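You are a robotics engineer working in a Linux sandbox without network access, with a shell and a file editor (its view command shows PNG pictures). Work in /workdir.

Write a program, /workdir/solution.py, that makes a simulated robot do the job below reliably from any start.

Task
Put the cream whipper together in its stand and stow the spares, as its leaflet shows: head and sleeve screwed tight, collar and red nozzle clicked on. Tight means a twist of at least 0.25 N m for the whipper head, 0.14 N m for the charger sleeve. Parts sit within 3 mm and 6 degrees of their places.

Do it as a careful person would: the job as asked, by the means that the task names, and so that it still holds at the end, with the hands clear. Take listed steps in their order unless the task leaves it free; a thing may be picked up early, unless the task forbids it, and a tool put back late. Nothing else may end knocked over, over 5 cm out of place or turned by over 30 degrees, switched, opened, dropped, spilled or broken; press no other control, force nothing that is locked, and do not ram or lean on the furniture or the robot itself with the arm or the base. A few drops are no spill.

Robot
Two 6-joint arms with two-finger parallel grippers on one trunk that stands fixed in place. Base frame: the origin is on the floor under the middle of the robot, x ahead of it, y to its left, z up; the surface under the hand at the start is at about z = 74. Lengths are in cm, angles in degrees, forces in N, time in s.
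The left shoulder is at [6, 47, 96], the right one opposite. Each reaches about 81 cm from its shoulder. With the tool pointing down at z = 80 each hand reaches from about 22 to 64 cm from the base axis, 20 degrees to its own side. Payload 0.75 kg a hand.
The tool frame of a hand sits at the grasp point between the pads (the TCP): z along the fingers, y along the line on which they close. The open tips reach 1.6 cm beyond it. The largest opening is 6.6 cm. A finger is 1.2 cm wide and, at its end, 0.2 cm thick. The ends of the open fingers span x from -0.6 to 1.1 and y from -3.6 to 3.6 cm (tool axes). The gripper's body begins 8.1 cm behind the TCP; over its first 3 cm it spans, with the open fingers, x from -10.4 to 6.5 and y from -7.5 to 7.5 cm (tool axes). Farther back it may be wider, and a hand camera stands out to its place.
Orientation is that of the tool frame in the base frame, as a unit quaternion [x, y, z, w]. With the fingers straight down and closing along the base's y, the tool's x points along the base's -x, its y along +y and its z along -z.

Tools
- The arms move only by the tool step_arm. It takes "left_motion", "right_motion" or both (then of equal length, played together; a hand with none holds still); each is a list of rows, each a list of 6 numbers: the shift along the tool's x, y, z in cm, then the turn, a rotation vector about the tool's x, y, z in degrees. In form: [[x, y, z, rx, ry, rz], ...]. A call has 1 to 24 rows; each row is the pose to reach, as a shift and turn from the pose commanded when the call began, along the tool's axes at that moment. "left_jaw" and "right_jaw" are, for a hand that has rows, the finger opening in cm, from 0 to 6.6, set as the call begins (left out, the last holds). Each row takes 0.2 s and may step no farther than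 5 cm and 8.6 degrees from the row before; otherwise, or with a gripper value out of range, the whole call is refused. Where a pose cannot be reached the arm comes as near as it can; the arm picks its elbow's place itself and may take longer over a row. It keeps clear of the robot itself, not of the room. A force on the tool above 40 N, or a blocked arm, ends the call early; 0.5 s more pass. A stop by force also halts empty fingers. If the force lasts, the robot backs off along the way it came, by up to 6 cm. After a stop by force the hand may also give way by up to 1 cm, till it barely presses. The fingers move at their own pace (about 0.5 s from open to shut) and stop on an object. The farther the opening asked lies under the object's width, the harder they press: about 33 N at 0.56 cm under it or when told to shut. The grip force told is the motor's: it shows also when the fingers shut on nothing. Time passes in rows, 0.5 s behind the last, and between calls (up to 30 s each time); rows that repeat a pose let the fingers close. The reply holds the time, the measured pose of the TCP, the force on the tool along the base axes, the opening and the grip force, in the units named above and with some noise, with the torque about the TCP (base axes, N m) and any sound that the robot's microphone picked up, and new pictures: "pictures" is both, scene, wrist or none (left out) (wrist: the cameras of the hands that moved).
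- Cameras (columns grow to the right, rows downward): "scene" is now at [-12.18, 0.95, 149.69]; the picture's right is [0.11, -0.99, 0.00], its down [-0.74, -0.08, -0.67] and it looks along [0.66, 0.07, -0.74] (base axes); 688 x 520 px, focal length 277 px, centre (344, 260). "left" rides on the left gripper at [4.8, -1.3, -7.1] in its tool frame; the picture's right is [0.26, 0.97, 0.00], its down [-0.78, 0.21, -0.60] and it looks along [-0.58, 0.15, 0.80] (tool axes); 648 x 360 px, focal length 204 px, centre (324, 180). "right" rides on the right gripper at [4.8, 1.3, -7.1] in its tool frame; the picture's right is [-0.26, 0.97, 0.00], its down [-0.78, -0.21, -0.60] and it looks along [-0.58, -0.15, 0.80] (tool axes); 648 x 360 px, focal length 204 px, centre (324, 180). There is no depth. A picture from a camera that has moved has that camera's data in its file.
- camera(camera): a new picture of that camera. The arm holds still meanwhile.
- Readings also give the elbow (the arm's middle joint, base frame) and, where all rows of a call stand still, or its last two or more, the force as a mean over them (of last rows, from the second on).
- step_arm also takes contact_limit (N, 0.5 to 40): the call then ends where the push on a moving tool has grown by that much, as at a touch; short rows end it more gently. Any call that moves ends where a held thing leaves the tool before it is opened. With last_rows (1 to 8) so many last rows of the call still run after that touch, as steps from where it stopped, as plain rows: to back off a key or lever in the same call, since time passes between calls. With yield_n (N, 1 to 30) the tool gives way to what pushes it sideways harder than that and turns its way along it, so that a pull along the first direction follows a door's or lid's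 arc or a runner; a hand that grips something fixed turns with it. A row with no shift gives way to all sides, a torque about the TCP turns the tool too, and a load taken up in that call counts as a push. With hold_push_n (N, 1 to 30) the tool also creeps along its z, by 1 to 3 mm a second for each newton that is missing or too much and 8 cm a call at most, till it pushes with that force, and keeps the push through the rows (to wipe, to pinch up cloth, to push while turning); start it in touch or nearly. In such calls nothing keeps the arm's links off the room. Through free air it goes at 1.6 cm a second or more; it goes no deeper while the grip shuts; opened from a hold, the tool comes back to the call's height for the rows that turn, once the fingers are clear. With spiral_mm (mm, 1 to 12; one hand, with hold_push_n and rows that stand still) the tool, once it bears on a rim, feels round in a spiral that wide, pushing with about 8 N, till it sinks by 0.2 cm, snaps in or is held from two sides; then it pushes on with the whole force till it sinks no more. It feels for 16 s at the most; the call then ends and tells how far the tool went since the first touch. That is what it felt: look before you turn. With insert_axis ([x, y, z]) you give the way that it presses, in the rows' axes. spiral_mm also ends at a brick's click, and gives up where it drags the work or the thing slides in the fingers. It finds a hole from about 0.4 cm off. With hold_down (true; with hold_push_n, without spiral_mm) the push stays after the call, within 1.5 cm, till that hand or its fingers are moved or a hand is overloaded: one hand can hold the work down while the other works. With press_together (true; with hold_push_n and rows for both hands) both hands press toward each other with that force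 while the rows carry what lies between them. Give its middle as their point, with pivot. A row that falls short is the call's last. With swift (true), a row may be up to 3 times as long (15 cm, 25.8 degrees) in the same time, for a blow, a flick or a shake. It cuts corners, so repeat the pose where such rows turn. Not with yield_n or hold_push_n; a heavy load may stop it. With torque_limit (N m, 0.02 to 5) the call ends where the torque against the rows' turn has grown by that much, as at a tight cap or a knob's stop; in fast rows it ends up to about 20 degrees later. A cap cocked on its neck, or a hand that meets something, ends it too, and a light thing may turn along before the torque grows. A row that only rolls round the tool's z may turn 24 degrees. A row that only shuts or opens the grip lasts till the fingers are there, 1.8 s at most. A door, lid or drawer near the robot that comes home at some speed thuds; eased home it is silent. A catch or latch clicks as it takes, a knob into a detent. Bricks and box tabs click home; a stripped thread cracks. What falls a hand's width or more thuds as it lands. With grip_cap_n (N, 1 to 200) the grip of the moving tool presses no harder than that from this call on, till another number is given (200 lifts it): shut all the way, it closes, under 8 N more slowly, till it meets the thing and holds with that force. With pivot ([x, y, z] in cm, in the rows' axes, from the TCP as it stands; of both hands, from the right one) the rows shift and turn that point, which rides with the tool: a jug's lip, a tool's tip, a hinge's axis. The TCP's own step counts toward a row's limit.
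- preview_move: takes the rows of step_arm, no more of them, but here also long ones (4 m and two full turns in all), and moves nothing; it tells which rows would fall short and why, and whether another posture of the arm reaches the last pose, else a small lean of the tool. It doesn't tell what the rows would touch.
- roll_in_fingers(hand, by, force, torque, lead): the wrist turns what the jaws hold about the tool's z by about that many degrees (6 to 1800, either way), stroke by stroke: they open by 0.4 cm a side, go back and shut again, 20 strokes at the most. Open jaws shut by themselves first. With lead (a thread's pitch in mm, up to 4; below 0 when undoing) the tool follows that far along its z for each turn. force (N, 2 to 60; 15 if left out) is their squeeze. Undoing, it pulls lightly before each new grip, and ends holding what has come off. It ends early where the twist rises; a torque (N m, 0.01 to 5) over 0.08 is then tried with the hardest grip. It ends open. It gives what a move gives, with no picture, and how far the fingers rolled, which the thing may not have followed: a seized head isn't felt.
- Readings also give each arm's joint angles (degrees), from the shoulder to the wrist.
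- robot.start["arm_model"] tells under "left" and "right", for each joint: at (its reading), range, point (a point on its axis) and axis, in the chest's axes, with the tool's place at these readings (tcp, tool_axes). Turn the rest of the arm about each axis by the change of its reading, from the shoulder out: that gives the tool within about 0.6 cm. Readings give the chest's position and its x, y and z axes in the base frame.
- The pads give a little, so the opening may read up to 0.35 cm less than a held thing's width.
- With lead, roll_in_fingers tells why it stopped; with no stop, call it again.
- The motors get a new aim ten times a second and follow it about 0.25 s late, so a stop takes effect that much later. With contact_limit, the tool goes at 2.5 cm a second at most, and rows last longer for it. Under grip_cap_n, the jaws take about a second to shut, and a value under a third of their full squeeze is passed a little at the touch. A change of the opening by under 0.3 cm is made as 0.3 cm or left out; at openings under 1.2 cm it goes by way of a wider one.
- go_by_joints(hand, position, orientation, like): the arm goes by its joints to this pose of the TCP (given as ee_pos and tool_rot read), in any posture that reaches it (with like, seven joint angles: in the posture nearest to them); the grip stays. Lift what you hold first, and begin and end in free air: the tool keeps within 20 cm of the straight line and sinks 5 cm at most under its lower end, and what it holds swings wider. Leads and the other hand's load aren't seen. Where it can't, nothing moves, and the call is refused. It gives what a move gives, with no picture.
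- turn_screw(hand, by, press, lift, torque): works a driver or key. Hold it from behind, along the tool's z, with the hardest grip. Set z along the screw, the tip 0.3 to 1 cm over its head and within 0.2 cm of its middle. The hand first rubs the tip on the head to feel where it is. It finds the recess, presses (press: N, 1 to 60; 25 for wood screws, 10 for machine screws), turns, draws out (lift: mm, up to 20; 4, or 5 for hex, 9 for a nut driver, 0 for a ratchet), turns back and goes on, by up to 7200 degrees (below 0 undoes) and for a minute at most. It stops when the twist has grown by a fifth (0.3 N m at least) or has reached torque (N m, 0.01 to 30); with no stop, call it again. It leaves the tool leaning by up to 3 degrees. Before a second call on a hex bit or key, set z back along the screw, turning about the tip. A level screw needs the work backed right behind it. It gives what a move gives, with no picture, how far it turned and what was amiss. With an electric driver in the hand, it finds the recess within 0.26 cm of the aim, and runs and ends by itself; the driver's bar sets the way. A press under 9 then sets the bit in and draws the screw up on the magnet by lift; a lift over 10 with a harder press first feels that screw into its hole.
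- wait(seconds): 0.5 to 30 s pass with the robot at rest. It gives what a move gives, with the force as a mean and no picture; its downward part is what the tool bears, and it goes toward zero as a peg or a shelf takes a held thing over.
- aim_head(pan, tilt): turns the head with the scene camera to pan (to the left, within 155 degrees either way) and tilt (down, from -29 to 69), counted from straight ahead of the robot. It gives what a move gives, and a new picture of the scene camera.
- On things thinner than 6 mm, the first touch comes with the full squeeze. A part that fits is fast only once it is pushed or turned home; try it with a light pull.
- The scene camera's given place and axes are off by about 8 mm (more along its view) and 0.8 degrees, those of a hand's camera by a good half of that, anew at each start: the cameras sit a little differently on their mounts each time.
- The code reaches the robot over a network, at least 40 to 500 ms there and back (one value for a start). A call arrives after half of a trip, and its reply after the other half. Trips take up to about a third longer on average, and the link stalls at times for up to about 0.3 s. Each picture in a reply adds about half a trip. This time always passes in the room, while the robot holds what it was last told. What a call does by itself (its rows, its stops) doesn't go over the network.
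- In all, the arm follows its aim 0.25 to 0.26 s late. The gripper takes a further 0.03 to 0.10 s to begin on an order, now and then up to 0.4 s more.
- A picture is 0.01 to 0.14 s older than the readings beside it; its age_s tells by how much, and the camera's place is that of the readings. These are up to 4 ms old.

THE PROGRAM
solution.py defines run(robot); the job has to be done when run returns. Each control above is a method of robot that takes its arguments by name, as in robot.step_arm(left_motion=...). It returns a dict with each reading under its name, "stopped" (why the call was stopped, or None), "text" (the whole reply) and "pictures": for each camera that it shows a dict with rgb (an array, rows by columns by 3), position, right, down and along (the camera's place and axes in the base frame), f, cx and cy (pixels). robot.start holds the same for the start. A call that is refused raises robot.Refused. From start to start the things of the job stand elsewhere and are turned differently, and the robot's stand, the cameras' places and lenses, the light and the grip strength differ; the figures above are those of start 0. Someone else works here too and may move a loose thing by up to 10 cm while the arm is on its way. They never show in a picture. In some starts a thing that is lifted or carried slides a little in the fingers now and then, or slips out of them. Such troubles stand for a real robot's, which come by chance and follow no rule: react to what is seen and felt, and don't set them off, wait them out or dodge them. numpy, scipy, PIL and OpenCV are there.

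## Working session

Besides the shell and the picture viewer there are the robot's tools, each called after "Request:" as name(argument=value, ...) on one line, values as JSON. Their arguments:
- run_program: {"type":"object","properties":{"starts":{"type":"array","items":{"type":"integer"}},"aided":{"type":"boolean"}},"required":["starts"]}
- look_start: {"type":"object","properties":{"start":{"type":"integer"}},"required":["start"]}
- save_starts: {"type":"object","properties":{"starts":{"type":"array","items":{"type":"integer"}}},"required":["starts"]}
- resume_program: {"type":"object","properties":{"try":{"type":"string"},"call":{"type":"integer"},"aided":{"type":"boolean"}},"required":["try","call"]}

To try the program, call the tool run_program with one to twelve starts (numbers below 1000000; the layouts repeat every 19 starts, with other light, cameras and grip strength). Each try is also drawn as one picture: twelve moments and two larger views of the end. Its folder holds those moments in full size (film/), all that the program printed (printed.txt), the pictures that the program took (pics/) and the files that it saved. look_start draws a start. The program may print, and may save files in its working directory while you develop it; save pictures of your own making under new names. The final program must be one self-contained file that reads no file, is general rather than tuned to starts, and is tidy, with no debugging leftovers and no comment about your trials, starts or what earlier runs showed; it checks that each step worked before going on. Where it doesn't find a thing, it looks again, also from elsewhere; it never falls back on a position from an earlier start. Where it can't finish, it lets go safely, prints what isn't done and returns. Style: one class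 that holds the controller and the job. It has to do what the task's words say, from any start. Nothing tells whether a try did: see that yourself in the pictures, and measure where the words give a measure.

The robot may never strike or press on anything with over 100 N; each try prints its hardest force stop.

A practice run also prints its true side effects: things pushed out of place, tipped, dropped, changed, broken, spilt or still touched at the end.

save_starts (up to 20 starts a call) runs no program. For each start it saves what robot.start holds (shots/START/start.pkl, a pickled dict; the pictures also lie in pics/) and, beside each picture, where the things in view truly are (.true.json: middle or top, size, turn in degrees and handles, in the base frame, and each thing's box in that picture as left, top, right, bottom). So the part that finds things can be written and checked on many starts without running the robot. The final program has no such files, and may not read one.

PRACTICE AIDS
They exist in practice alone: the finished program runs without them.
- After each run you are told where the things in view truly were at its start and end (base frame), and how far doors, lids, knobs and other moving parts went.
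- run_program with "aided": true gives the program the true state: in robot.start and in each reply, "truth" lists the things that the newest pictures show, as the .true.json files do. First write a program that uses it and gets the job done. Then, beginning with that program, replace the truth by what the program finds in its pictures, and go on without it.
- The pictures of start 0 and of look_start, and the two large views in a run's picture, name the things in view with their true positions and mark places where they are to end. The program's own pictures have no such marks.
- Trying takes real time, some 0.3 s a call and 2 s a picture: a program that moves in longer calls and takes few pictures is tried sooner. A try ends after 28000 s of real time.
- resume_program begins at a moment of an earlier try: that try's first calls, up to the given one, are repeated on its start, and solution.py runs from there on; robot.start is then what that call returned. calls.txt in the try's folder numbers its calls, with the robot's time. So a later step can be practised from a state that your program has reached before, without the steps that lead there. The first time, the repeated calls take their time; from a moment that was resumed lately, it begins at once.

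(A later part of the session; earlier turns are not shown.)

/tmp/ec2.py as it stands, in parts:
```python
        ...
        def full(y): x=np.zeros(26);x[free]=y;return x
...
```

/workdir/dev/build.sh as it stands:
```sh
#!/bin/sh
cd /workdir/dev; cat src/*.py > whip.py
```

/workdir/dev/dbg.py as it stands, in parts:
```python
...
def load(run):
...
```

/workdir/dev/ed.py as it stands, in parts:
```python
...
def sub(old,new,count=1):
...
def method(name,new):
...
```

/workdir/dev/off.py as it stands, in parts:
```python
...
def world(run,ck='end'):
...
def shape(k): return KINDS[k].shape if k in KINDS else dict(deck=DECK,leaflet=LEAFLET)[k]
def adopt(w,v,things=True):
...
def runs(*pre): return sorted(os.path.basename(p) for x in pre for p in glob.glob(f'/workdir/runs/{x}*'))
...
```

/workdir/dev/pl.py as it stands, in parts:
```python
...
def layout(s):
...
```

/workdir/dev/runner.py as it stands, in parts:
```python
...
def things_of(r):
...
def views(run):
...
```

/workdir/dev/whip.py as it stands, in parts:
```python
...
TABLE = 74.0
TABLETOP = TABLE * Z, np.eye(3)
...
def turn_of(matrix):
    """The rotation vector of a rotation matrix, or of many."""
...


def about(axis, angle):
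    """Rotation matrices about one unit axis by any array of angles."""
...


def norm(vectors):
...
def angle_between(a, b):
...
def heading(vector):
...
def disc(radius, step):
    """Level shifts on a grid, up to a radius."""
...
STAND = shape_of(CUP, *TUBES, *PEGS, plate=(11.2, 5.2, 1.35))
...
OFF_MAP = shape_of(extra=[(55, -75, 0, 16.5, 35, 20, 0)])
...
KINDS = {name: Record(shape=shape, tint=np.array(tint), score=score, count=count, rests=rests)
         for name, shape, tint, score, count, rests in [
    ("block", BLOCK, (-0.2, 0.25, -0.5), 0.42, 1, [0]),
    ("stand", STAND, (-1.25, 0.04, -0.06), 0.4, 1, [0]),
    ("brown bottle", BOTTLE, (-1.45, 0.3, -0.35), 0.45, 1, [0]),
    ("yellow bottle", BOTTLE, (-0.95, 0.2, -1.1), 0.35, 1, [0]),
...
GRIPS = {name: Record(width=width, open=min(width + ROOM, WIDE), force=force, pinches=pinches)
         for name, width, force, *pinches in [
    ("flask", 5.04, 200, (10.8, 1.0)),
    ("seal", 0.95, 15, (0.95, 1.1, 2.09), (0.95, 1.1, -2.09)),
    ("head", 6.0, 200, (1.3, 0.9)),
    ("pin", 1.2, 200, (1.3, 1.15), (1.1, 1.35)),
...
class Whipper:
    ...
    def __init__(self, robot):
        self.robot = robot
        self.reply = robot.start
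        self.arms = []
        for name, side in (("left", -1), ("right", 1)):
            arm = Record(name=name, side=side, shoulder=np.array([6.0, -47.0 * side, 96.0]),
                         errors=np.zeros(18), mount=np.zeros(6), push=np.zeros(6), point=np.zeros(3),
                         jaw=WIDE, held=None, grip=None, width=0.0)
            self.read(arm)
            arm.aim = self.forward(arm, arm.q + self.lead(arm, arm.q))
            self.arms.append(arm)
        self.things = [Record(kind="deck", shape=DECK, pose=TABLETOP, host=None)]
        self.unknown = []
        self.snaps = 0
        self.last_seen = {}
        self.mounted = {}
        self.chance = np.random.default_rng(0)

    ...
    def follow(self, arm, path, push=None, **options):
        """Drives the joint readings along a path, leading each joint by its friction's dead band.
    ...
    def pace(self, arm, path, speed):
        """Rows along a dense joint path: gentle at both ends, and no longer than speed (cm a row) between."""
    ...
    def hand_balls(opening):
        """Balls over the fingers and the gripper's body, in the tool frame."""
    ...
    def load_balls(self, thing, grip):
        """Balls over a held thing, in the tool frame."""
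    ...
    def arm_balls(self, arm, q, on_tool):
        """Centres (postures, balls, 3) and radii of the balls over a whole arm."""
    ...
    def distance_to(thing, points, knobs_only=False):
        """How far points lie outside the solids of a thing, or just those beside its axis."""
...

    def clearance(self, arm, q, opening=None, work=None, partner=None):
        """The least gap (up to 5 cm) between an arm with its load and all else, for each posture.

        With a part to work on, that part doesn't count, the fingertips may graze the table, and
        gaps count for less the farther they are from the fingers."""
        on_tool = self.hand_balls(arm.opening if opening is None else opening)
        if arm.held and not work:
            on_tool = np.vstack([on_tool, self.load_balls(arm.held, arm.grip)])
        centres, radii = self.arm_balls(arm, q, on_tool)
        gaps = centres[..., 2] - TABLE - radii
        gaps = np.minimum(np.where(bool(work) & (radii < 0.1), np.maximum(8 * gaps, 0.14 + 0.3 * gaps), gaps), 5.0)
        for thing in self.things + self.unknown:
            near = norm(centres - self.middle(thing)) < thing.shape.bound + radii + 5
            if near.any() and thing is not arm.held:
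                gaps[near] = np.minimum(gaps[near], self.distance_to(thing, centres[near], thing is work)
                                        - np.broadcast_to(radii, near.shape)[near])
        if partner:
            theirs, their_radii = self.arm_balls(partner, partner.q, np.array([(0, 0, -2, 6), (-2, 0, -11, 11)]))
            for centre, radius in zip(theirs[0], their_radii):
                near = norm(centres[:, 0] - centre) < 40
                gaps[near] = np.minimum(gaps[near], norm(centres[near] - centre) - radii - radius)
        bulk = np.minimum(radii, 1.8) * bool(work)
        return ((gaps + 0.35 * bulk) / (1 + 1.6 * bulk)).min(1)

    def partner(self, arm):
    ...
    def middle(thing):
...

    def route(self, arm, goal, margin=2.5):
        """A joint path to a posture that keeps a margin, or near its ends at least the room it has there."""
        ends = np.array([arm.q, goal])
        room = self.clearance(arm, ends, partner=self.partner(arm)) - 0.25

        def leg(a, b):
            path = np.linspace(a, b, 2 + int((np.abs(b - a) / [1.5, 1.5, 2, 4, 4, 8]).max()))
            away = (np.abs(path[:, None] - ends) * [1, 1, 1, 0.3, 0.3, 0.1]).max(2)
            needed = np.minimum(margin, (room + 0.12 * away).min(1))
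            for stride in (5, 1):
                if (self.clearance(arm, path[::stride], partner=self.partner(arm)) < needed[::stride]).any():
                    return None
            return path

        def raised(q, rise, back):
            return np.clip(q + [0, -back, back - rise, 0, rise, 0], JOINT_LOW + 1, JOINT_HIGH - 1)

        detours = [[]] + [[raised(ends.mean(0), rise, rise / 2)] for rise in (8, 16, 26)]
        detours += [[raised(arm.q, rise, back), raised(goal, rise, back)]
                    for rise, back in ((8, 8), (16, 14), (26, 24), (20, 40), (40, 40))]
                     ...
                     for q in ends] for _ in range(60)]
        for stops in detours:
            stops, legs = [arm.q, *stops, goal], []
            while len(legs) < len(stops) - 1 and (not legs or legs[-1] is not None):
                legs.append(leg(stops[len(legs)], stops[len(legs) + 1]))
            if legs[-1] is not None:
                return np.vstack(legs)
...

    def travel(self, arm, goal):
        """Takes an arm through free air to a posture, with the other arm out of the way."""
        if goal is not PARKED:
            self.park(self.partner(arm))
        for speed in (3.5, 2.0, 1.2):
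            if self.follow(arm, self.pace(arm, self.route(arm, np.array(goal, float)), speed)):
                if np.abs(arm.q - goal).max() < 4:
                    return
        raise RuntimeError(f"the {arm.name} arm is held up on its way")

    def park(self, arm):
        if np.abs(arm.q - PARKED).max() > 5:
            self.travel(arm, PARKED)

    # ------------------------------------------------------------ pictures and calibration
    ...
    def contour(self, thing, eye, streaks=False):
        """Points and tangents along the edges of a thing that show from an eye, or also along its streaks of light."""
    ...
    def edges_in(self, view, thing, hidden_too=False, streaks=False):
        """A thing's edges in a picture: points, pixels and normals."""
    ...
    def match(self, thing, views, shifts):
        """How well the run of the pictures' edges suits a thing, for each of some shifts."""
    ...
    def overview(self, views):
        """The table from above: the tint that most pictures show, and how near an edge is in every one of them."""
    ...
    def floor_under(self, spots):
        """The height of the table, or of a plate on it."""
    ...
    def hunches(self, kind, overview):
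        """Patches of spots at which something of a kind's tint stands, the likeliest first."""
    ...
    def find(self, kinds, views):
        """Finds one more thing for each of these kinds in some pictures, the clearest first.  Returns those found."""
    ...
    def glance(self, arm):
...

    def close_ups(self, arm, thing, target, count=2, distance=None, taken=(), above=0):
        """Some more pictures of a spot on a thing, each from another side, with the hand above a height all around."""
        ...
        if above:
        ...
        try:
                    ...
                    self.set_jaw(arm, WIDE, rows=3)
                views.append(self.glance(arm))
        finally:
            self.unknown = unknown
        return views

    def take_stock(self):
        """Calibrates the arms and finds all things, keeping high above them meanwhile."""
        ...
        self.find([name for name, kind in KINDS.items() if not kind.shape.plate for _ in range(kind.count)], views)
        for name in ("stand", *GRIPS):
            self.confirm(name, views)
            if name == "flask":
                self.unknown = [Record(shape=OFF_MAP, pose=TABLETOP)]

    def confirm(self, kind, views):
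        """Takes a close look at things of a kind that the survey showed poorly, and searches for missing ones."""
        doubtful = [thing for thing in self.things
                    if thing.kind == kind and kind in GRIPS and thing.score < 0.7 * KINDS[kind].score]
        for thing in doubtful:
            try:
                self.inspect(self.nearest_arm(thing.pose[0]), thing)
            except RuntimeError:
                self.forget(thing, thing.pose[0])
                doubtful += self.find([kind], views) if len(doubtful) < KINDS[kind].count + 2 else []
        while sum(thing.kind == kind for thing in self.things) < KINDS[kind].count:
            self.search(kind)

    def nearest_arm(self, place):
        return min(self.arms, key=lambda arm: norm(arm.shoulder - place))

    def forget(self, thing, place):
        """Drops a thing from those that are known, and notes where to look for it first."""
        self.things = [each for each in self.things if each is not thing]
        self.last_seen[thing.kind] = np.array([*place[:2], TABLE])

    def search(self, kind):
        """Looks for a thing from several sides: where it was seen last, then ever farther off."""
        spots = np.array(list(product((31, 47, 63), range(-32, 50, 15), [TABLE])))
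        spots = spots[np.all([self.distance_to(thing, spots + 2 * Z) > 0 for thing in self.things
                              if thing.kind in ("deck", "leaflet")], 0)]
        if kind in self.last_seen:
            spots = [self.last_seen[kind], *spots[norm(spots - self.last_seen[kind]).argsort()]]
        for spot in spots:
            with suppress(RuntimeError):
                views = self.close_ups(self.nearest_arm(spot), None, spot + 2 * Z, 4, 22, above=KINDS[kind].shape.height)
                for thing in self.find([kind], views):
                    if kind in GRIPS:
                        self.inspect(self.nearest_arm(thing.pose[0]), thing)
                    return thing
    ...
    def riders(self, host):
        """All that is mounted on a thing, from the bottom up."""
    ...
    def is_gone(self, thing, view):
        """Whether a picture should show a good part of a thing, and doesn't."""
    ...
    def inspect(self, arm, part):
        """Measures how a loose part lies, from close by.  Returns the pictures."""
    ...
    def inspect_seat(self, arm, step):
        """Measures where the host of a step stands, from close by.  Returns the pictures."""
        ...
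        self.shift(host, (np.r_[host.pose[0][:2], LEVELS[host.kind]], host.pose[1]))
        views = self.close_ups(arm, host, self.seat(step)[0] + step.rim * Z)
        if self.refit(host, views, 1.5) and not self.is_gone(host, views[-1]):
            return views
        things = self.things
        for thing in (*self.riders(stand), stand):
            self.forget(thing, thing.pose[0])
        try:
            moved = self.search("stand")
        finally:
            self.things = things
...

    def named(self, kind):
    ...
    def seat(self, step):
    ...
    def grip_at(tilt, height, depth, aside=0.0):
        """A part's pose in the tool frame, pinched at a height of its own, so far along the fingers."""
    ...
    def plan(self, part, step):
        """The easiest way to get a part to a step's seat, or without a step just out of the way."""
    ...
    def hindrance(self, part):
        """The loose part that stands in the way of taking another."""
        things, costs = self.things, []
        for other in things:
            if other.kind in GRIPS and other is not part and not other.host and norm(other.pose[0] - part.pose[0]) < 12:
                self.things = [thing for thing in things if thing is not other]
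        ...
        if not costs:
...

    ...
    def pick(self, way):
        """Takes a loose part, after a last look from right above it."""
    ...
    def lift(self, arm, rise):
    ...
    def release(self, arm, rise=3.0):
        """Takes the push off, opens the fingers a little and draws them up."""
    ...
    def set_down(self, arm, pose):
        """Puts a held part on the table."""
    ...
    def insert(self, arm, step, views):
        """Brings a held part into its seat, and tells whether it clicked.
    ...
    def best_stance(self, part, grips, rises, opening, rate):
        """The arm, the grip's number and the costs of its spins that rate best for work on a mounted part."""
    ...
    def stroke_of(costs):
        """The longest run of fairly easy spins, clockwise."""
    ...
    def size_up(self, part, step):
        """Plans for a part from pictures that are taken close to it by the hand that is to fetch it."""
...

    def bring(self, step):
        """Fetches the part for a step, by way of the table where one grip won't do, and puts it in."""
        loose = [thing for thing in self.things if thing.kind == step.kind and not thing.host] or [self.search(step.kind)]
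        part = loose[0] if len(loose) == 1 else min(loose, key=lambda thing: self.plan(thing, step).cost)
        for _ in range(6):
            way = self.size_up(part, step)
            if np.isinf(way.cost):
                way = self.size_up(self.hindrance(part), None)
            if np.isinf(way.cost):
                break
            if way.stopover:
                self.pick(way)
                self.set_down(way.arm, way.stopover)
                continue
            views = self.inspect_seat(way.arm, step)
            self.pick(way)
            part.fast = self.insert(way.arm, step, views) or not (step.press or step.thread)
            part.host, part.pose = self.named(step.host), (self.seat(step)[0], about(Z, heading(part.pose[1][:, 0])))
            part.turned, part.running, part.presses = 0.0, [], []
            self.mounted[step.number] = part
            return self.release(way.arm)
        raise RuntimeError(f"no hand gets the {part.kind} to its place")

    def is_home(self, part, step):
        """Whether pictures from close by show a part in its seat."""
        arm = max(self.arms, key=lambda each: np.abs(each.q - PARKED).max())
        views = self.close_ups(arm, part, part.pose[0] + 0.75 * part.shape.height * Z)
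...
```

View /tmp/a.png

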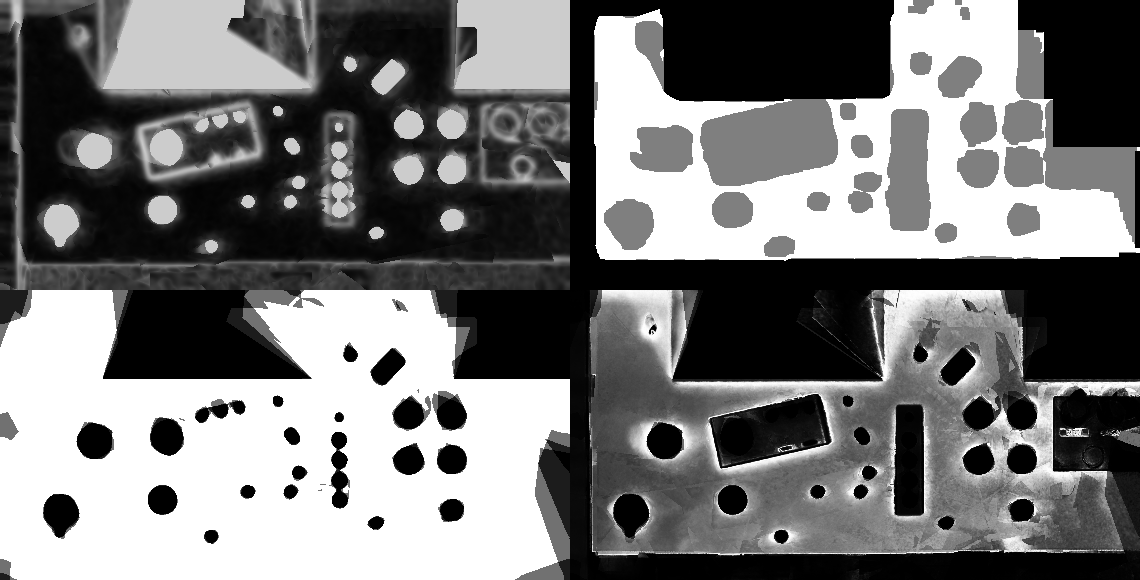

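```bash
cd /workdir && ./py - <<'E'
from off import *
for run in runs('03'):
    try: L=load(run)
    except Exception as e: continue
    if not things_of(L[0][2]) : continue
    last={};ev=[];pos={}
    for n,(c,k,r) in enumerate(L):
        if 'left_ee_pos' in r: prev=pos;pos={h:np.array(r[h+'_ee_pos']) for h in('left','right')};op=min(r['left_opening'],r['right_opening'])
        for t in things_of(r):
            if 'cream charger' in t['name']: continue
            p=np.array(t['centre'])
            if t['name'] in last:
                q,m,y=last[t['name']]
                if norm((p-q)[:2])>1.5 and abs(p[2]-q[2])<.15 and norm(p-q)<11 and not any(L[j][1].get('left_jaw',1)==0 or L[j][1].get('right_jaw',1)==0 for j in range(m,n)): ev.append('%s call %d-%d %s->%s d%.1f yaw%+d hand %.0f'%(t['name'],m,n,q[:2],p[:2],norm(p-q),(t['yaw']-y+180)%360-180,min(norm(x-q) for x in pos.values())))
            last[t['name']]=(p,n,t['yaw'])
    print(run,len(L),ev)
E
```

```text
030_start1 240 []
031_start1 124 []
034_start39 170 []
034_start43 175 []
034_start54 171 []
035_start39 270 ['whipper stand call 75-76 [ 50.00   1.50]->[47.10 -2.40] d4.9 yaw+0 hand 10']
035_start40 567 []
035_start41 576 ['valve collar call 368-369 [ 29.50   2.50]->[ 29.70   7.60] d5.1 yaw+42 hand 5']
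035_start42 1064 ['whipper flask call 70-71 [ 55.50  36.20]->[ 64.50  31.90] d10.0 yaw-1 hand 9']
035_start44 691 []
035_start49 612 []
036_start45 956 []
036_start46 885 []
036_start47 502 []
036_start48 903 ['dust cover call 629-629 [ 33.00 -64.50]->[ 33.00 -71.30] d6.8 yaw+0 hand 37', 'dust cover call 629-637 [ 33.00 -71.30]->[ 33.00 -64.50] d6.8 yaw+0 hand 41', 'dust cover call 789-789 [ 33.00 -64.50]->[ 33.00 -71.30] d6.8 yaw+0 hand 37', 'dust cover call 789-790 [ 33.00 -71.30]->[ 33.00 -64.50] d6.8 yaw+0 hand 41', 'dust cover call 818-818 [ 33.00 -64.50]->[ 33.00 -71.30] d6.8 yaw+0 hand 37', 'dust cover call 818-819 [ 33.00 -71.30]->[ 33.00 -64.50] d6.8 yaw+0 hand 41', 'dust cover call 819-819 [ 33.00 -64.50]->[ 33.00 -71.30] d6.8 yaw+0 hand 37', 'dust cover call 819-826 [ 33.00 -71.30]->[ 33.00 -64.50] d6.8 yaw+0 hand 41', 'dust cover call 826-826 [ 33.00 -64.50]->[ 33.00 -71.30] d6.8 yaw+0 hand 37', 'dust cover call 826-834 [ 33.00 -71.30]->[ 33.00 -64.50] d6.8 yaw+0 hand 41', 'dust cover call 847-847 [ 33.00 -64.50]->[ 33.00 -71.30] d6.8 yaw+0 hand 37', 'dust cover call 847-848 [ 33.00 -71.30]->[ 33.00 -64.50] d6.8 yaw+0 hand 41', 'dust cover call 865-865 [ 33.00 -64.50]->[ 33.00 -71.30] d6.8 yaw+0 hand 37', 'dust cover call 865-866 [ 33.00 -71.30]->[ 33.00 -64.50] d6.8 yaw+0 hand 41', 'dust cover call 866-866 [ 33.00 -64.50]->[ 33.00 -71.30] d6.8 yaw+0 hand 37', 'dust cover call 902-902 [ 33.00 -64.50]->[ 33.00 -71.30] d6.8 yaw+0 hand 38']
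036_start50 1128 []
036_start52 792 []
037_start55 283 ['valve collar call 227-228 [ 71.20  39.80]->[ 66.20  44.40] d6.8 yaw+37 hand 9']
037_start56 847 []
037_start62 754 []
037_start63 852 ['whipper stand call 658-659 [ 43.10   5.80]->[ 45.10   8.80] d3.6 yaw+10 hand 56', 'whipper flask call 658-659 [ 42.90  12.30]->[ 43.90  15.20] d3.1 yaw+8 hand 48', 'white nozzle call 658-659 [ 40.50   3.20]->[ 43.00   5.90] d3.7 yaw+10 hand 57', 'whipper head call 658-659 [ 43.20  13.20]->[ 43.10  15.50] d2.3 yaw+88 hand 43', 'valve collar call 658-659 [ 41.20  12.90]->[ 43.20  13.60] d2.1 yaw+88 hand 42', 'red nozzle call 658-659 [ 41.20  12.90]->[ 43.20  13.60] d2.1 yaw+88 hand 41', 'charger sleeve call 658-659 [ 44.20  11.80]->[ 44.40  16.60] d4.8 yaw+86 hand 43', 'charger sleeve call 673-674 [ 43.50  16.60]->[ 47.10  19.90] d4.9 yaw-23 hand 6', 'charger sleeve call 674-675 [ 47.10  19.90]->[ 48.70  22.90] d3.4 yaw+29 hand 7', 'whipper flask call 676-677 [ 46.90  18.10]->[ 46.30  22.60] d4.5 yaw+3 hand 8', 'whipper stand call 680-681 [ 46.50  11.70]->[ 43.50  14.00] d3.8 yaw-15 hand 13', 'whipper flask call 680-681 [ 41.90  16.40]->[ 39.80  20.20] d4.3 yaw-16 hand 6', 'white nozzle call 680-681 [ 46.80   8.10]->[ 42.80  10.50] d4.7 yaw-16 hand 14', 'blue nozzle call 680-681 [ 52.80   8.50]->[ 48.50   9.40] d4.4 yaw-13 hand 18', 'whipper head call 680-681 [ 41.80  17.10]->[ 39.60  20.70] d4.2 yaw+43 hand 3', 'valve collar call 680-681 [ 43.40  16.00]->[ 41.60  21.00] d5.3 yaw+43 hand 5', 'red nozzle call 680-681 [ 43.50  16.30]->[ 41.60  21.30] d5.3 yaw+44 hand 6', 'charger sleeve call 680-681 [ 42.50  19.40]->[ 38.80  22.80] d5.0 yaw+43 hand 8', 'whipper stand call 681-682 [ 43.50  14.00]->[ 41.90  14.90] d1.8 yaw-10 hand 12', 'white nozzle call 681-682 [ 42.80  10.50]->[ 40.60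  11.50] d2.4 yaw-10 hand 12', 'blue nozzle call 681-682 [ 48.50   9.40]->[ 46.00   9.50] d2.5 yaw-10 hand 17', 'whipper head call 681-682 [ 39.60  20.70]->[ 38.50  22.00] d1.7 yaw-10 hand 6', 'valve collar call 681-682 [ 41.60  21.00]->[ 40.40  22.00] d1.6 yaw-10 hand 8', 'charger sleeve call 681-682 [ 38.80  22.80]->[ 37.70  24.30] d1.9 yaw-10 hand 10', 'whipper stand call 685-686 [ 41.90  14.90]->[ 42.60  24.30] d9.4 yaw-21 hand 49', 'blue nozzle call 685-686 [ 45.90   9.50]->[ 42.00  17.60] d9.0 yaw+114 hand 55']
037_start66 660 ['whipper stand call 75-76 [ 43.50   4.20]->[ 35.70   0.40] d8.7 yaw-14 hand 14']
037_start69 863 ['valve pin call 76-77 [ 30.50 -23.80]->[ 38.30 -22.80] d7.9 yaw-2 hand 6', 'valve pin call 393-394 [ 47.70  21.10]->[ 49.30  17.20] d4.2 yaw-8 hand 3', 'dust cover call 451-451 [ 33.00 -69.50]->[ 33.00 -76.30] d6.8 yaw+0 hand 40', 'dust cover call 451-452 [ 33.00 -76.30]->[ 33.00 -69.50] d6.8 yaw+0 hand 44', 'dust cover call 452-452 [ 33.00 -69.50]->[ 33.00 -76.30] d6.8 yaw+0 hand 40', 'dust cover call 452-453 [ 33.00 -76.30]->[ 33.00 -69.50] d6.8 yaw+0 hand 44', 'dust cover call 460-460 [ 33.00 -69.50]->[ 33.00 -76.30] d6.8 yaw+0 hand 40', 'dust cover call 460-461 [ 33.00 -76.30]->[ 33.00 -69.50] d6.8 yaw+0 hand 44', 'dust cover call 461-461 [ 33.00 -69.50]->[ 33.00 -76.30] d6.8 yaw+0 hand 40', 'dust cover call 461-462 [ 33.00 -76.30]->[ 33.00 -69.50] d6.8 yaw+0 hand 44', 'dust cover call 462-462 [ 33.00 -69.50]->[ 33.00 -76.30] d6.8 yaw+0 hand 40', 'dust cover call 462-463 [ 33.00 -76.30]->[ 33.00 -69.50] d6.8 yaw+0 hand 44', 'dust cover call 463-463 [ 33.00 -69.50]->[ 33.00 -76.30] d6.8 yaw+0 hand 40', 'dust cover call 463-464 [ 33.00 -76.30]->[ 33.00 -69.50] d6.8 yaw+0 hand 44', 'dust cover call 464-464 [ 33.00 -69.50]->[ 33.00 -76.30] d6.8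 yaw+0 hand 40', 'dust cover call 464-465 [ 33.00 -76.30]->[ 33.00 -69.50] d6.8 yaw+0 hand 44', 'dust cover call 465-465 [ 33.00 -69.50]->[ 33.00 -76.30] d6.8 yaw+0 hand 40', 'dust cover call 465-466 [ 33.00 -76.30]->[ 33.00 -69.50] d6.8 yaw+0 hand 44', 'dust cover call 466-466 [ 33.00 -69.50]->[ 33.00 -76.30] d6.8 yaw+0 hand 40', 'dust cover call 467-467 [ 33.00 -69.50]->[ 33.00 -76.30] d6.8 yaw+0 hand 40', 'dust cover call 467-468 [ 33.00 -76.30]->[ 33.00 -69.50] d6.8 yaw+0 hand 44', 'red nozzle call 468-469 [ 50.10  25.10]->[ 49.30  17.20] d7.9 yaw-18 hand 7']
```

```bash
cd /workdir && cat dev/ed.py; cat dev/pl.py; cat dev/pl2.py; grep -h "stopped in\|short by" runs/03[4-7]*/dbg.txt | cut -c1-150 | head -20
```

```text
import glob,subprocess
def sub(old,new,count=1):
    hits=[f for f in glob.glob('/workdir/dev/src/*.py') if old in open(f).read()]
    assert len(hits)==1,(len(hits),old)
    s=open(hits[0]).read();assert count==0 or s.count(old)==count,(s.count(old),old)
    open(hits[0],'w').write(s.replace(old,new));subprocess.run('/workdir/dev/build.sh')
def method(name,new):
    import re
    pat=re.compile(r'(    @staticmethod\n)?    def '+name+r'\(.*?(?=\n    (?:def |@|# ---)|\n\ndef |\Z)',re.S)
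    hits=[f for f in glob.glob('/workdir/dev/src/*.py') if re.search(r'^    def '+name+r'\(',open(f).read(),re.M)]
    assert len(hits)==1,(hits,name)
    s=open(hits[0]).read();m=[m for m in pat.finditer(s) if s[m.start()-1]=='\n'][0]
    open(hits[0],'w').write(s[:m.start()]+new.strip('\n')+'\n'+s[m.end():] if new else s[:m.start()-1]+s[m.end():]);subprocess.run('/workdir/dev/build.sh')
from det import *
def layout(s):
    w,V,T=survey(s,False)
    for a in w.arms: a.q=PARKED
    w.things+=[Record(kind=k,pose=p,host=None,shape=KINDS[k].shape if k in KINDS else LEAFLET) for k,p in pickle.load(open(f'/workdir/dev/cal/things_{s}.pkl','rb'))[1:]]
    for t in true_things(T):
        k=[k for k in KINDS if k.startswith(t.kind+' n') or k==t.kind][0]
        if not any(x.kind==k and norm(w.middle(x)-w.middle(t))<2.5 for x in w.things):
            if k!='charger': w.things=[x for x in w.things if x.kind!=k]
            t.kind=k;t.host=None;w.things.append(t)
    return w
from pl import *
def tl(p): return round(turn_of(p.grip[1]@DOWN)[1])
for s in map(int,sys.argv[1:]):
    w=layout(s);t0=time.time();txt=str(s%19)
    for st in STEPS:
        L=[t for t in w.things if t.kind==st.kind and not t.host];P=[w.plan(t,st) for t in L];i=np.argmin([p.cost for p in P]);p,t=P[i],L[i];txt+=' %s:'%st.kind[:3]
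        for k in range(5):
            if np.isinf(p.cost):
                try: p=w.plan(w.hindrance(t),None);txt+='(%s)'%p.part.kind[:3]
                except RuntimeError: pass
            txt+='%s%d%s%.0f'%(p.arm.name[0],tl(p),'S%d/'%round(angle_between(p.stopover[1][:,2],Z)) if p.stopover else '/',p.cost)
            if not p.stopover: break
            p.part.pose=p.stopover;p=w.plan(t,st);txt+='>'
        t.host=w.named(st.host);t.pose=w.seat(st)[0],about(Z,0)
        if st.thread:
            u=GRIPS[t.kind];T=np.arange(-60,61,10.);w.forget(t,t.pose[0])
            try:
                a,k,c=w.best_stance(t,w.grip_at(T,*u.pinches[0]),(.3,st.thread.lift+.5),None,lambda k,c:c.min()+abs(T[k])/40+20/(len(w.stroke_of(c))+.1));txt+='[%s%d %d]'%(a.name[0],T[k],10*len(w.stroke_of(c))-10)
            except RuntimeError: txt+='[NO]'
            w.things.append(t)
    print(txt,'%.0fs'%(time.time()-t0),flush=True)
 251  546        !! stopped in row 16 (left hand): the force on the tool passed its limit at 54 N (the readings are from after the stop); the commande
 252  549        !! stopped in row 7 (left hand): the force on the tool passed its limit at 53 N (the readings are from after the stop); the commanded
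 253  551        !! stopped in row 7 (left hand): the force on the tool passed its limit at 46 N (the readings are from after the stop); the commanded
 255  556        !! stopped in row 5 (left hand): the force on the tool passed its limit at 48 N (the readings are from after the stop); the commanded
 256  558        !! stopped in row 4 (left hand): the force on the tool passed its limit at 59 N (the readings are from after the stop); the commanded
 257  560        !! stopped in row 5 (left hand): the force on the tool passed its limit at 49 N (the readings are from after the stop); the commanded
 259  565        !! stopped in row 5 (left hand): the force on the tool passed its limit at 60 N (the readings are from after the stop); the commanded
 260  567        !! stopped in row 4 (left hand): the force on the tool passed its limit at 51 N (the readings are from after the stop); the commanded
 261  568        !! stopped in row 5 (left hand): the force on the tool passed its limit at 48 N (the readings are from after the stop); the commanded
 263  574        !! stopped in row 5 (left hand): the force on the tool passed its limit at 48 N (the readings are from after the stop); the commanded
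 264  575        !! stopped in row 4 (left hand): the force on the tool passed its limit at 58 N (the readings are from after the stop); the commanded
 265  577        !! stopped in row 5 (left hand): the force on the tool passed its limit at 52 N (the readings are from after the stop); the commanded
 267  583        !! stopped in row 5 (left hand): the force on the tool passed its limit at 60 N (the readings are from after the stop); the commanded
 268  584        !! stopped in row 4 (left hand): the force on the tool passed its limit at 52 N (the readings are from after the stop); the commanded
 269  586        !! stopped in row 5 (left hand): the force on the tool passed its limit at 52 N (the readings are from after the stop); the commanded
 952 2209    !!  left hand out of reach, approached as far as the arm can: row 3 (row 3: the arm can't take that pose from this posture; short by 3.3 
 281  648        !! stopped in row 2 (left hand): the force on the tool passed its limit at 40 N (the readings are from after the stop); the commanded
 674 1557        !! stopped in row 21 (left hand): the force on the tool passed its limit at 40 N (the readings are from after the stop); the commande
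 675 1559        !! stopped in row 9 (left hand): the force on the tool passed its limit at 40 N (the readings are from after the stop); the commanded
 676 1561        !! stopped in row 8 (left hand): the force on the tool passed its limit at 41 N (the readings are from after the stop); the commanded
```

```bash
cd /workdir && cp -r dev/src dev/src_037 && ./py - <<'E'
from ed import *
method('clearance','''
    def gaps(self, arm, q, opening=None, work=None, partner=None):
        """The gaps (up to 5 cm) between an arm with its load and each thing around, by thing and posture.

        With a part to work on, that part doesn't count, the fingertips may graze the table, and
        gaps count for less the farther they are from the fingers."""
        on_tool = self.hand_balls(arm.opening if opening is None else opening)
        if arm.held and not work:
            on_tool = np.vstack([on_tool, self.load_balls(arm.held, arm.grip)])
        centres, radii = self.arm_balls(arm, q, on_tool)
        bulk = np.minimum(radii, 1.8) * bool(work)

        def least(gaps):
            return ((np.minimum(gaps, 5.0) + 0.35 * bulk) / (1 + 1.6 * bulk)).min(-1)

        heights, far = centres[..., 2] - TABLE - radii, np.full(len(centres), least(5.0))
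        rows = [least(np.where(bool(work) & (radii < 0.1), np.maximum(8 * heights, 0.14 + 0.3 * heights), heights))]
        for thing in self.things + self.unknown:
            near = norm(centres - self.middle(thing)) < thing.shape.bound + radii + 5
            rows.append(far)
            if near.any() and thing is not arm.held:
                distances = np.full(near.shape, 99.0)
                distances[near] = self.distance_to(thing, centres[near], thing is work)
                rows[-1] = least(distances - radii)
        if partner:
            theirs, their_radii = self.arm_balls(partner, partner.q, np.array([(0, 0, -2, 6), (-2, 0, -11, 11)]))
            for centre, radius in zip(theirs[0], their_radii):
                near = norm(centres[:, 0] - centre).min() < 40
                rows.append(least(norm(centres - centre) - radii - radius) if near else far)
        return np.array(rows)

    def clearance(self, arm, q, opening=None, work=None):
        return self.gaps(arm, q, opening, work).min(0)
''')
sub('''        """A joint path to a posture that keeps a margin, or near its ends at least the room it has there."""
        ends = np.array([arm.q, goal])
        room = self.clearance(arm, ends, partner=self.partner(arm)) - 0.25
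''','''        """A joint path to a posture that keeps a margin from each thing, or near its ends the room it has there."""
        ends = np.array([arm.q, goal])
        room = self.gaps(arm, ends, partner=self.partner(arm)) - 0.25
        room = np.minimum(room, np.maximum(room.min(0), 1))[:, None]
''')
sub('''(room + 0.12 * away).min(1))
            for stride in (5, 1):
                if (self.clearance(arm, path[::stride], partner=self.partner(arm)) < needed[::stride]).any():''','''(room + 0.12 * away).min(2))
            for stride in (5, 1):
                if (self.gaps(arm, path[::stride], partner=self.partner(arm)) < needed[:, ::stride]).any():''')
method('travel','''
    def travel(self, arm, goal):
        """Takes an arm through free air to a posture, with the other arm out of the way."""
        if goal is not PARKED:
            self.park(self.partner(arm))
        for speed in (3.5, 2.0, 1.2):
            ran = self.follow(arm, self.pace(arm, self.route(arm, np.array(goal, float)), speed))
            if ran and np.abs(arm.q - goal).max() < 4:
                return
            if self.reply["stopped"]:
                self.lift(arm, 5)
                break
        raise RuntimeError(f"the {arm.name} arm is held up on its way")
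''')
E
cat > dev/rt.py <<'E'
"""routes between the recorded views"""
from off import *
for run in runs(*sys.argv[1:]):
    w=world(run);V=views(run)[21:];bad=[];t0=time.time();n=0;worst=0
    for u,v in zip(V,V[1:]):
        if u.arm is None or v.arm is None or u.held or v.held: continue
        w.things=[Record(kind=k,pose=p,shape=shape(k),host=None) for k,p in v.things]
        for a,q,o in u.robot: w.arms[a.side>0].q,w.arms[a.side>0].opening=q,o
        for a,q,o in v.robot:
            a=w.arms[a.side>0];a.held=None
            if np.abs(a.q-q).max()<3: continue
            a.opening=min(o,a.opening);w.partner(a).q=PARKED;n+=1;t1=time.time()
            try: w.route(a,q)
            except RuntimeError: bad.append((v.no,v.why[-3:]))
            worst=max(worst,time.time()-t1)
    print(run,n,'%.1fs worst %.1f'%(time.time()-t0,worst),bad)
E
./py dev/rt.py 036 037_start56 037_start62 037_start69
```

```text
036_start45 101 2.1s worst 0.1 []
036_start46 127 2.4s worst 0.1 []
036_start47 28 0.4s worst 0.0 []
036_start48 106 2.6s worst 0.1 []
036_start50 228 5.3s worst 0.6 [(405, ['bring', 'pick', 'glance']), (520, ['bring', 'pick', 'glance'])]
036_start52 110 2.3s worst 0.1 []
037_start56 97 2.5s worst 0.2 []
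037_start62 86 1.4s worst 0.1 []
037_start69 111 2.5s worst 0.2 []
```

```bash
cd /workdir && cat > dev/gone.py <<'E'
"""how well do the working pictures tell that other loose things are still there"""
from off import *
R=[]
for run in runs(*sys.argv[1:]):
    w=world(run);V=views(run)[21:];t0=time.time()
    for v in V:
        if v.arm is None or v.held or 'close_ups' not in v.why: continue
        adopt(w,v)
        for t in w.things:
            if t.kind in GRIPS and t.pose[0][2]<77 or t.kind=='stand':
                d=norm(t.pose[0]-v.pose[0])
                if d>45: continue
                n=len(w.edges_in(v,t)[0]);m=len(w.contour(t,v.pose[0])[0])
                if n>30:
                    sc=w.match(t,[v],disc(.4,.06)).max()/KINDS[t.kind].score
                    p=t.pose;t.pose=(p[0]+about(Z,np.random.rand()*360)@X*6,p[1]);n2=len(w.edges_in(v,t)[0]);sc2=w.match(t,[v],disc(.4,.06)).max()/KINDS[t.kind].score if n2>30 else np.nan;t.pose=p
                    R.append((run,v.no,t.kind,d,n,m,sc,sc2))
        v.grain=v.slopes=v.rgb=None
    print(run,'%.0fs'%(time.time()-t0))
pickle.dump(R,open('/tmp/gone.pkl','wb'))
for k in ['stand',*GRIPS]:
    A=np.array([r[3:] for r in R if r[2]==k])
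    if len(A): print(k,len(A),'there',np.quantile(A[:,3],[0,.01,.05,.5]),'gone',np.nanquantile(A[:,4],[.25,.5,.75,.95]))
print([(r[0][-2:],r[1],r[2],round(r[3]),r[4],r[5],round(r[6],2)) for r in R if r[6]<.35][:60])
E
./py dev/gone.py 036_start45 036_start48 036_start52 037_start56 037_start62 037_start69 | sed 's/np.float64//g'
```

```text
036_start45 5s
036_start48 6s
036_start52 6s
037_start56 5s
037_start62 5s
037_start69 5s
stand 453 there [ 0.87  0.95  1.03  1.49] gone [ 0.05  0.13  0.21  0.37]
flask 96 there [ 0.58  0.66  0.73  1.04] gone [ 0.03  0.12  0.20  0.35]
seal 39 there [ 0.90  0.92  0.96  1.03] gone [ 0.04  0.08  0.12  0.17]
head 56 there [ 0.61  0.67  0.76  1.11] gone [ 0.02  0.09  0.12  0.20]
pin 51 there [ 0.17  0.21  0.38  1.06] gone [ 0.02  0.06  0.13  0.38]
collar 78 there [ 0.63  0.69  0.75  1.07] gone [ 0.01  0.04  0.08  0.21]
charger 459 there [ 0.03  0.20  0.47  1.01] gone [ 0.00  0.06  0.16  0.39]
sleeve 76 there [ 0.67  0.74  0.86  1.04] gone [ 0.03  0.08  0.19  0.44]
red nozzle 76 there [ 0.45  0.60  0.82  1.09] gone [ 0.03  0.07  0.16  0.44]
white nozzle 251 there [ 0.31  0.44  0.64  1.01] gone [ 0.03  0.09  0.21  0.47]
blue nozzle 261 there [ 0.01  0.44  0.64  0.99] gone [ 0.01  0.05  0.12  0.29]
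[('45', 861, 'white nozzle', 37, 62, 62, (0.31)), ('52', 77, 'charger', 30, 32, 59, (0.15)), ('52', 109, 'charger', 34, 55, 55, (0.28)), ('52', 442, 'charger', 25, 42, 53, (0.35)), ('52', 564, 'charger', 14, 50, 61, (0.23)), ('52', 585, 'charger', 12, 55, 55, (0.35)), ('52', 588, 'charger', 14, 43, 64, (0.17)), ('52', 639, 'charger', 18, 57, 62, (0.03)), ('52', 661, 'charger', 19, 57, 62, (0.07)), ('52', 672, 'charger', 18, 59, 64, (0.17)), ('52', 699, 'charger', 17, 56, 56, (0.34)), ('56', 77, 'pin', 37, 61, 61, (0.17)), ('56', 99, 'pin', 42, 61, 61, (0.29)), ('56', 134, 'pin', 40, 60, 60, (0.24)), ('62', 187, 'blue nozzle', 42, 31, 64, (0.28)), ('69', 155, 'blue nozzle', 34, 34, 64, (0.01))]
```

```bash
cd /workdir && ./py - <<'E'
from ed import *
sub('def route(self, arm, goal, margin=2.5):','def route(self, arm, goal):')
sub('def leg(a, b):','def leg(a, b, margin):')
sub('''        for stops in detours:
''','''        for margin, stops in product((2.5, 1.0), detours):
''')
sub('legs.append(leg(stops[len(legs)], stops[len(legs) + 1]))','legs.append(leg(stops[len(legs)], stops[len(legs) + 1], margin))')
sub('''        self.unknown = []
''','''        self.unknown = []
        self.doubtful = []
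''')
sub('''                views.append(self.glance(arm))
        finally:
            self.unknown = unknown
''','''                views.append(self.glance(arm))
                self.doubtful += [part for part in self.loose() if part is not thing
                                  and norm(part.pose[0] - views[-1].pose[0]) < 33 and self.is_gone(part, views[-1])]
        finally:
            self.unknown = unknown
''')
sub('''        for name in ("stand", *GRIPS):
            self.confirm(name, views)
            if name == "flask":
                self.unknown = [Record(shape=OFF_MAP, pose=TABLETOP)]
''','''        self.confirm("stand", views)
        self.confirm("flask", views)
        self.unknown = [Record(shape=OFF_MAP, pose=TABLETOP)]
        for kind in GRIPS:
            with suppress(LookupError):
                self.confirm(kind, views)
''')
method('confirm','''
    def confirm(self, kind, views):
        """Takes a close look at things of a kind that the survey showed poorly, and searches for missing ones."""
        faint = [part for part in self.loose() if part.kind == kind and part.score < 0.7 * KINDS[kind].score]
        for part in faint:
            if not self.is_there(part) and len(faint) < KINDS[kind].count + 2:
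                faint += self.find([kind], views)
        while sum(thing.kind == kind for thing in self.things) < KINDS[kind].count:
            for spots in self.hunches(kind, self.overview(views))[:1]:
                self.last_seen.setdefault(kind, spots.mean(0))
            self.search(kind)

    def is_there(self, part):
        """Whether a close look shows a loose part where it was.  If not, it is forgotten."""
        try:
            return bool(self.inspect(self.nearest_arm(part.pose[0]), part))
        except RuntimeError:
            self.forget(part, self.middle(part))
            return False

    def keep_track(self):
        """Looks for loose parts that pictures have missed in passing.  Tells whether one of them has moved."""
        moved = False
        for part in self.loose():
            if any(part is each for each in self.doubtful) and not self.is_there(part):
                moved = True
                with suppress(LookupError):
                    self.search(part.kind)
        self.doubtful = []
        return moved

    def loose(self):
        return [thing for thing in self.things if thing.kind in GRIPS and not thing.host]
''')
method('search','''
    def search(self, kind, height=0):
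        """Looks for a thing from several sides: where it was seen last, then ever farther off."""
        spots = [spot for spot in np.array(list(product((47, 31, 63), range(43, -33, -15), [TABLE])))
                 if all(self.distance_to(thing, spot + 2 * Z) > 0 for thing in self.things if thing.kind == "leaflet")]
        leads = []
        while spots:
            spot = self.last_seen.get(kind, spots[0])
            if len(leads) < 6 and all(norm(spot - lead) > 3 for lead in leads):
                leads.append(spot)
            else:
                spot = spots.pop(norm(spots - leads[0]).argmin())
            with suppress(RuntimeError):
                views = self.close_ups(self.nearest_arm(spot), None, spot + 2 * Z, 4, 22,
                                       above=max(height, KINDS[kind].shape.height))
                for thing in self.find([kind], views):
                    if kind not in GRIPS or self.is_there(thing):
                        return thing
        raise LookupError(f"the {kind} is nowhere to be seen")
''')
sub('''        views = self.close_ups(arm, host, self.seat(step)[0] + step.rim * Z)
''','''        views = self.close_ups(arm, host, self.seat(step)[0] + step.rim * Z, above=STAND.height)
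''')
sub('''        things = self.things
        for thing in (*self.riders(stand), stand):
            self.forget(thing, thing.pose[0])
        try:
            moved = self.search("stand")
''','''        things, pile = self.things, [*self.riders(stand), stand]
        for thing in pile:
            self.forget(thing, thing.pose[0])
        try:
            moved = self.search("stand", max(thing.pose[0][2] + thing.shape.height for thing in pile) - TABLE)
''')
sub('''        for other in things:
            if other.kind in GRIPS and other is not part and not other.host and norm(other.pose[0] - part.pose[0]) < 12:''','''        for other in self.loose():
            if other is not part and norm(other.pose[0] - part.pose[0]) < 12:''')
method('bring','''
    def bring(self, step):
        """Fetches the part for a step, by way of the table where one grip won't do, and puts it in."""
        for _ in range(8):
            self.keep_track()
            parts = [part for part in self.loose() if part.kind == step.kind] or [self.search(step.kind)]
            part = parts[0] if len(parts) == 1 else min(parts, key=lambda each: self.plan(each, step).cost)
            way = self.size_up(part, step)
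            if np.isinf(way.cost):
                way = self.size_up(self.hindrance(part), None)
            if np.isinf(way.cost):
                break
            views = None if way.stopover else self.inspect_seat(way.arm, step)
            if self.keep_track():
                continue
            self.pick(way)
            if way.stopover:
                self.set_down(way.arm, way.stopover)
                continue
            part.fast = self.insert(way.arm, step, views) or not (step.press or step.thread)
            part.host, part.pose = self.named(step.host), (self.seat(step)[0], about(Z, heading(part.pose[1][:, 0])))
            part.turned, part.running, part.presses = 0.0, [], []
            self.mounted[step.number] = part
            return self.release(way.arm)
        raise RuntimeError(f"no hand gets the {step.kind} to its place")
''')
E
grep -n "last_seen" dev/whip.py
```

```text
303:        self.last_seen = {}
1184:                self.last_seen.setdefault(kind, spots.mean(0))
1215:        self.last_seen[thing.kind] = np.array([*place[:2], TABLE])
1223:            spot = self.last_seen.get(kind, spots[0])
```

```bash
cd /workdir && ./py - <<'E'
from ed import *
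sub('''        self.confirm("stand", views)
        self.confirm("flask", views)
        self.unknown = [Record(shape=OFF_MAP, pose=TABLETOP)]
        for kind in GRIPS:
            with suppress(LookupError):
                self.confirm(kind, views)
''','''        for kind in ("stand", "flask"):
            self.confirm(kind, views)
            if self.is_missing(kind):
                self.search(kind)
        self.unknown = [Record(shape=OFF_MAP, pose=TABLETOP)]
        for kind in GRIPS:
            self.confirm(kind, views)
''')
method('confirm','''
    def confirm(self, kind, views):
        """Takes a close look at things of a kind that the survey showed poorly, and notes where a missing one may be."""
        faint = [part for part in self.loose() if part.kind == kind and part.score < 0.7 * KINDS[kind].score]
        for part in faint:
            if not self.is_there(part) and len(faint) < KINDS[kind].count + 2:
                faint += self.find([kind], views)
        for spots in self.hunches(kind, self.overview(views))[:1] if self.is_missing(kind) else []:
            self.last_seen.setdefault(kind, spots.mean(0))

    def is_missing(self, kind):
        return sum(thing.kind == kind for thing in self.things) < KINDS[kind].count
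''')
method('keep_track','''
    def keep_track(self):
        """Looks for loose parts that are missing, or that pictures have missed in passing.  Tells whether any was gone."""
        for part in self.loose():
            if any(part is each for each in self.doubtful):
                self.is_there(part)
        self.doubtful = []
        missing = [kind for kind in GRIPS if self.is_missing(kind) and kind not in self.lost]
        for kind in missing:
            try:
                self.search(kind)
            except LookupError:
                self.lost.append(kind)
        return bool(missing)
''')
sub('''        self.doubtful = []
        self.snaps''','''        self.doubtful = []
        self.lost = []
        self.snaps''')
E
cat > dev/mc.py <<'E'
"""planning after a random move of one thing"""
from pl import *
def tl(p): return round(turn_of(p.grip[1]@DOWN)[1])
def job(w,only=None):
    txt='';bad=False;worst=0
    for st in STEPS:
        L=[t for t in w.things if t.kind==st.kind and not t.host];t=L[0]
        if only is None or only(st):
            txt+=' %s:'%st.kind[:3]
            for k in range(6):
                P=[w.plan(t,st) for t in L];i=np.argmin([p.cost for p in P]);p,t=P[i],L[i]
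                if np.isinf(p.cost):
                    try: p=w.plan(w.hindrance(t),None);txt+='(%s)'%p.part.kind[:3]
                    except RuntimeError: pass
                txt+='%s%d%s%.0f'%(p.arm.name[0],tl(p),'S%d/'%round(angle_between(p.stopover[1][:,2],Z)) if p.stopover else '/',p.cost)
                if not p.stopover or np.isinf(p.cost): break
                p.part.pose=p.stopover;txt+='>'
            bad|=bool(np.isinf(p.cost) or p.stopover)
        t.host=w.named(st.host);t.pose=w.seat(st)[0],about(Z,20)
        if st.thread and only is None:
            u=GRIPS[t.kind];T=np.arange(-60,61,10.);w.forget(t,t.pose[0])
            try:
                a,k,c=w.best_stance(t,w.grip_at(T,*u.pinches[0]),(.3,st.thread.lift+.5),None,lambda k,c:c.min()+abs(T[k])/40+20/(len(w.stroke_of(c))+.1));txt+='[%s%d %d]'%(a.name[0],T[k],10*len(w.stroke_of(c))-10)
            except RuntimeError: txt+='[NO]';bad=True
            w.things.append(t)
    return bad,txt
def move(w,t,rng):
    p0=t.pose
    for _ in range(200):
        m=w.middle(t);d=about(Z,rng.uniform(0,360))@X*rng.uniform(4,10);R=about(Z,rng.uniform(-45,45))
        pose=(m+d+R@(p0[0]-m),R@p0[1]);pose[0][2]+=TABLE-w.floor_under(m);C=pose[0]+t.shape.corners@pose[1].T
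        if C[:,0].min()<25.5 or C[:,0].max()>74 or C[:,1].max()>50 or C[:,1].min()<-45: continue
        me=Record(shape=t.shape,pose=pose)
        if all(w.distance_to(x,C).min()>.5 and w.distance_to(me,x.pose[0]+x.shape.corners@x.pose[1].T).min()>.5 for x in w.things if x is not t): t.pose=pose;return True
if __name__=='__main__':
    kinds=sys.argv[1].split(',');rng=np.random.default_rng(int(sys.argv[2]));n=nb=0
    for s in range(19,38):
        w=layout(s);S=[(t,t.pose) for t in w.things]
        for kind in kinds:
            w.things=[t for t,p in S]
            for t,p in S: t.pose=p;t.host=None
            c=[t for t in w.things if t.kind.startswith(kind) and 'bottle' not in t.kind];t=c[rng.integers(len(c))]
            if not move(w,t,rng): continue
            where=w.middle(t)[:2];yaw=heading(t.pose[1][:,0]);state=[(x.kind,x.pose) for x in w.things]
            bad,txt=job(w,None if kind=='stand' else lambda st:st.kind==t.kind);n+=1;nb+=bad
            if bad: pickle.dump(state,open(f'/tmp/mc_{sys.argv[2]}_{s}_{kind}.pkl','wb'))
            print('BAD' if bad else 'ok',s,kind,where,round(yaw),txt,flush=True)
    print(nb,'of',n)
E
(timeout 560 ./py dev/mc.py stand,stand 1 > /tmp/mc1.txt 2>&1 &) ; timeout 560 ./py dev/mc.py flask,seal,head,pin,collar,red,sleeve,white,blue 2 > /tmp/mc2.txt 2>&1; wc -l /tmp/mc?.txt; grep -hv "^ok" /tmp/mc1.txt /tmp/mc2.txt | cut -c1-330
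```

```text
   9 /tmp/mc1.txt
 172 /tmp/mc2.txt
 181 total
BAD 28 pin [ 35.60 -28.67] 160  pin:(cha)r30S0/23>r-140S180/27>r-150S180/26>r-150S180/26>r-150S180/26>r-150S180/26>
1 of 171
```

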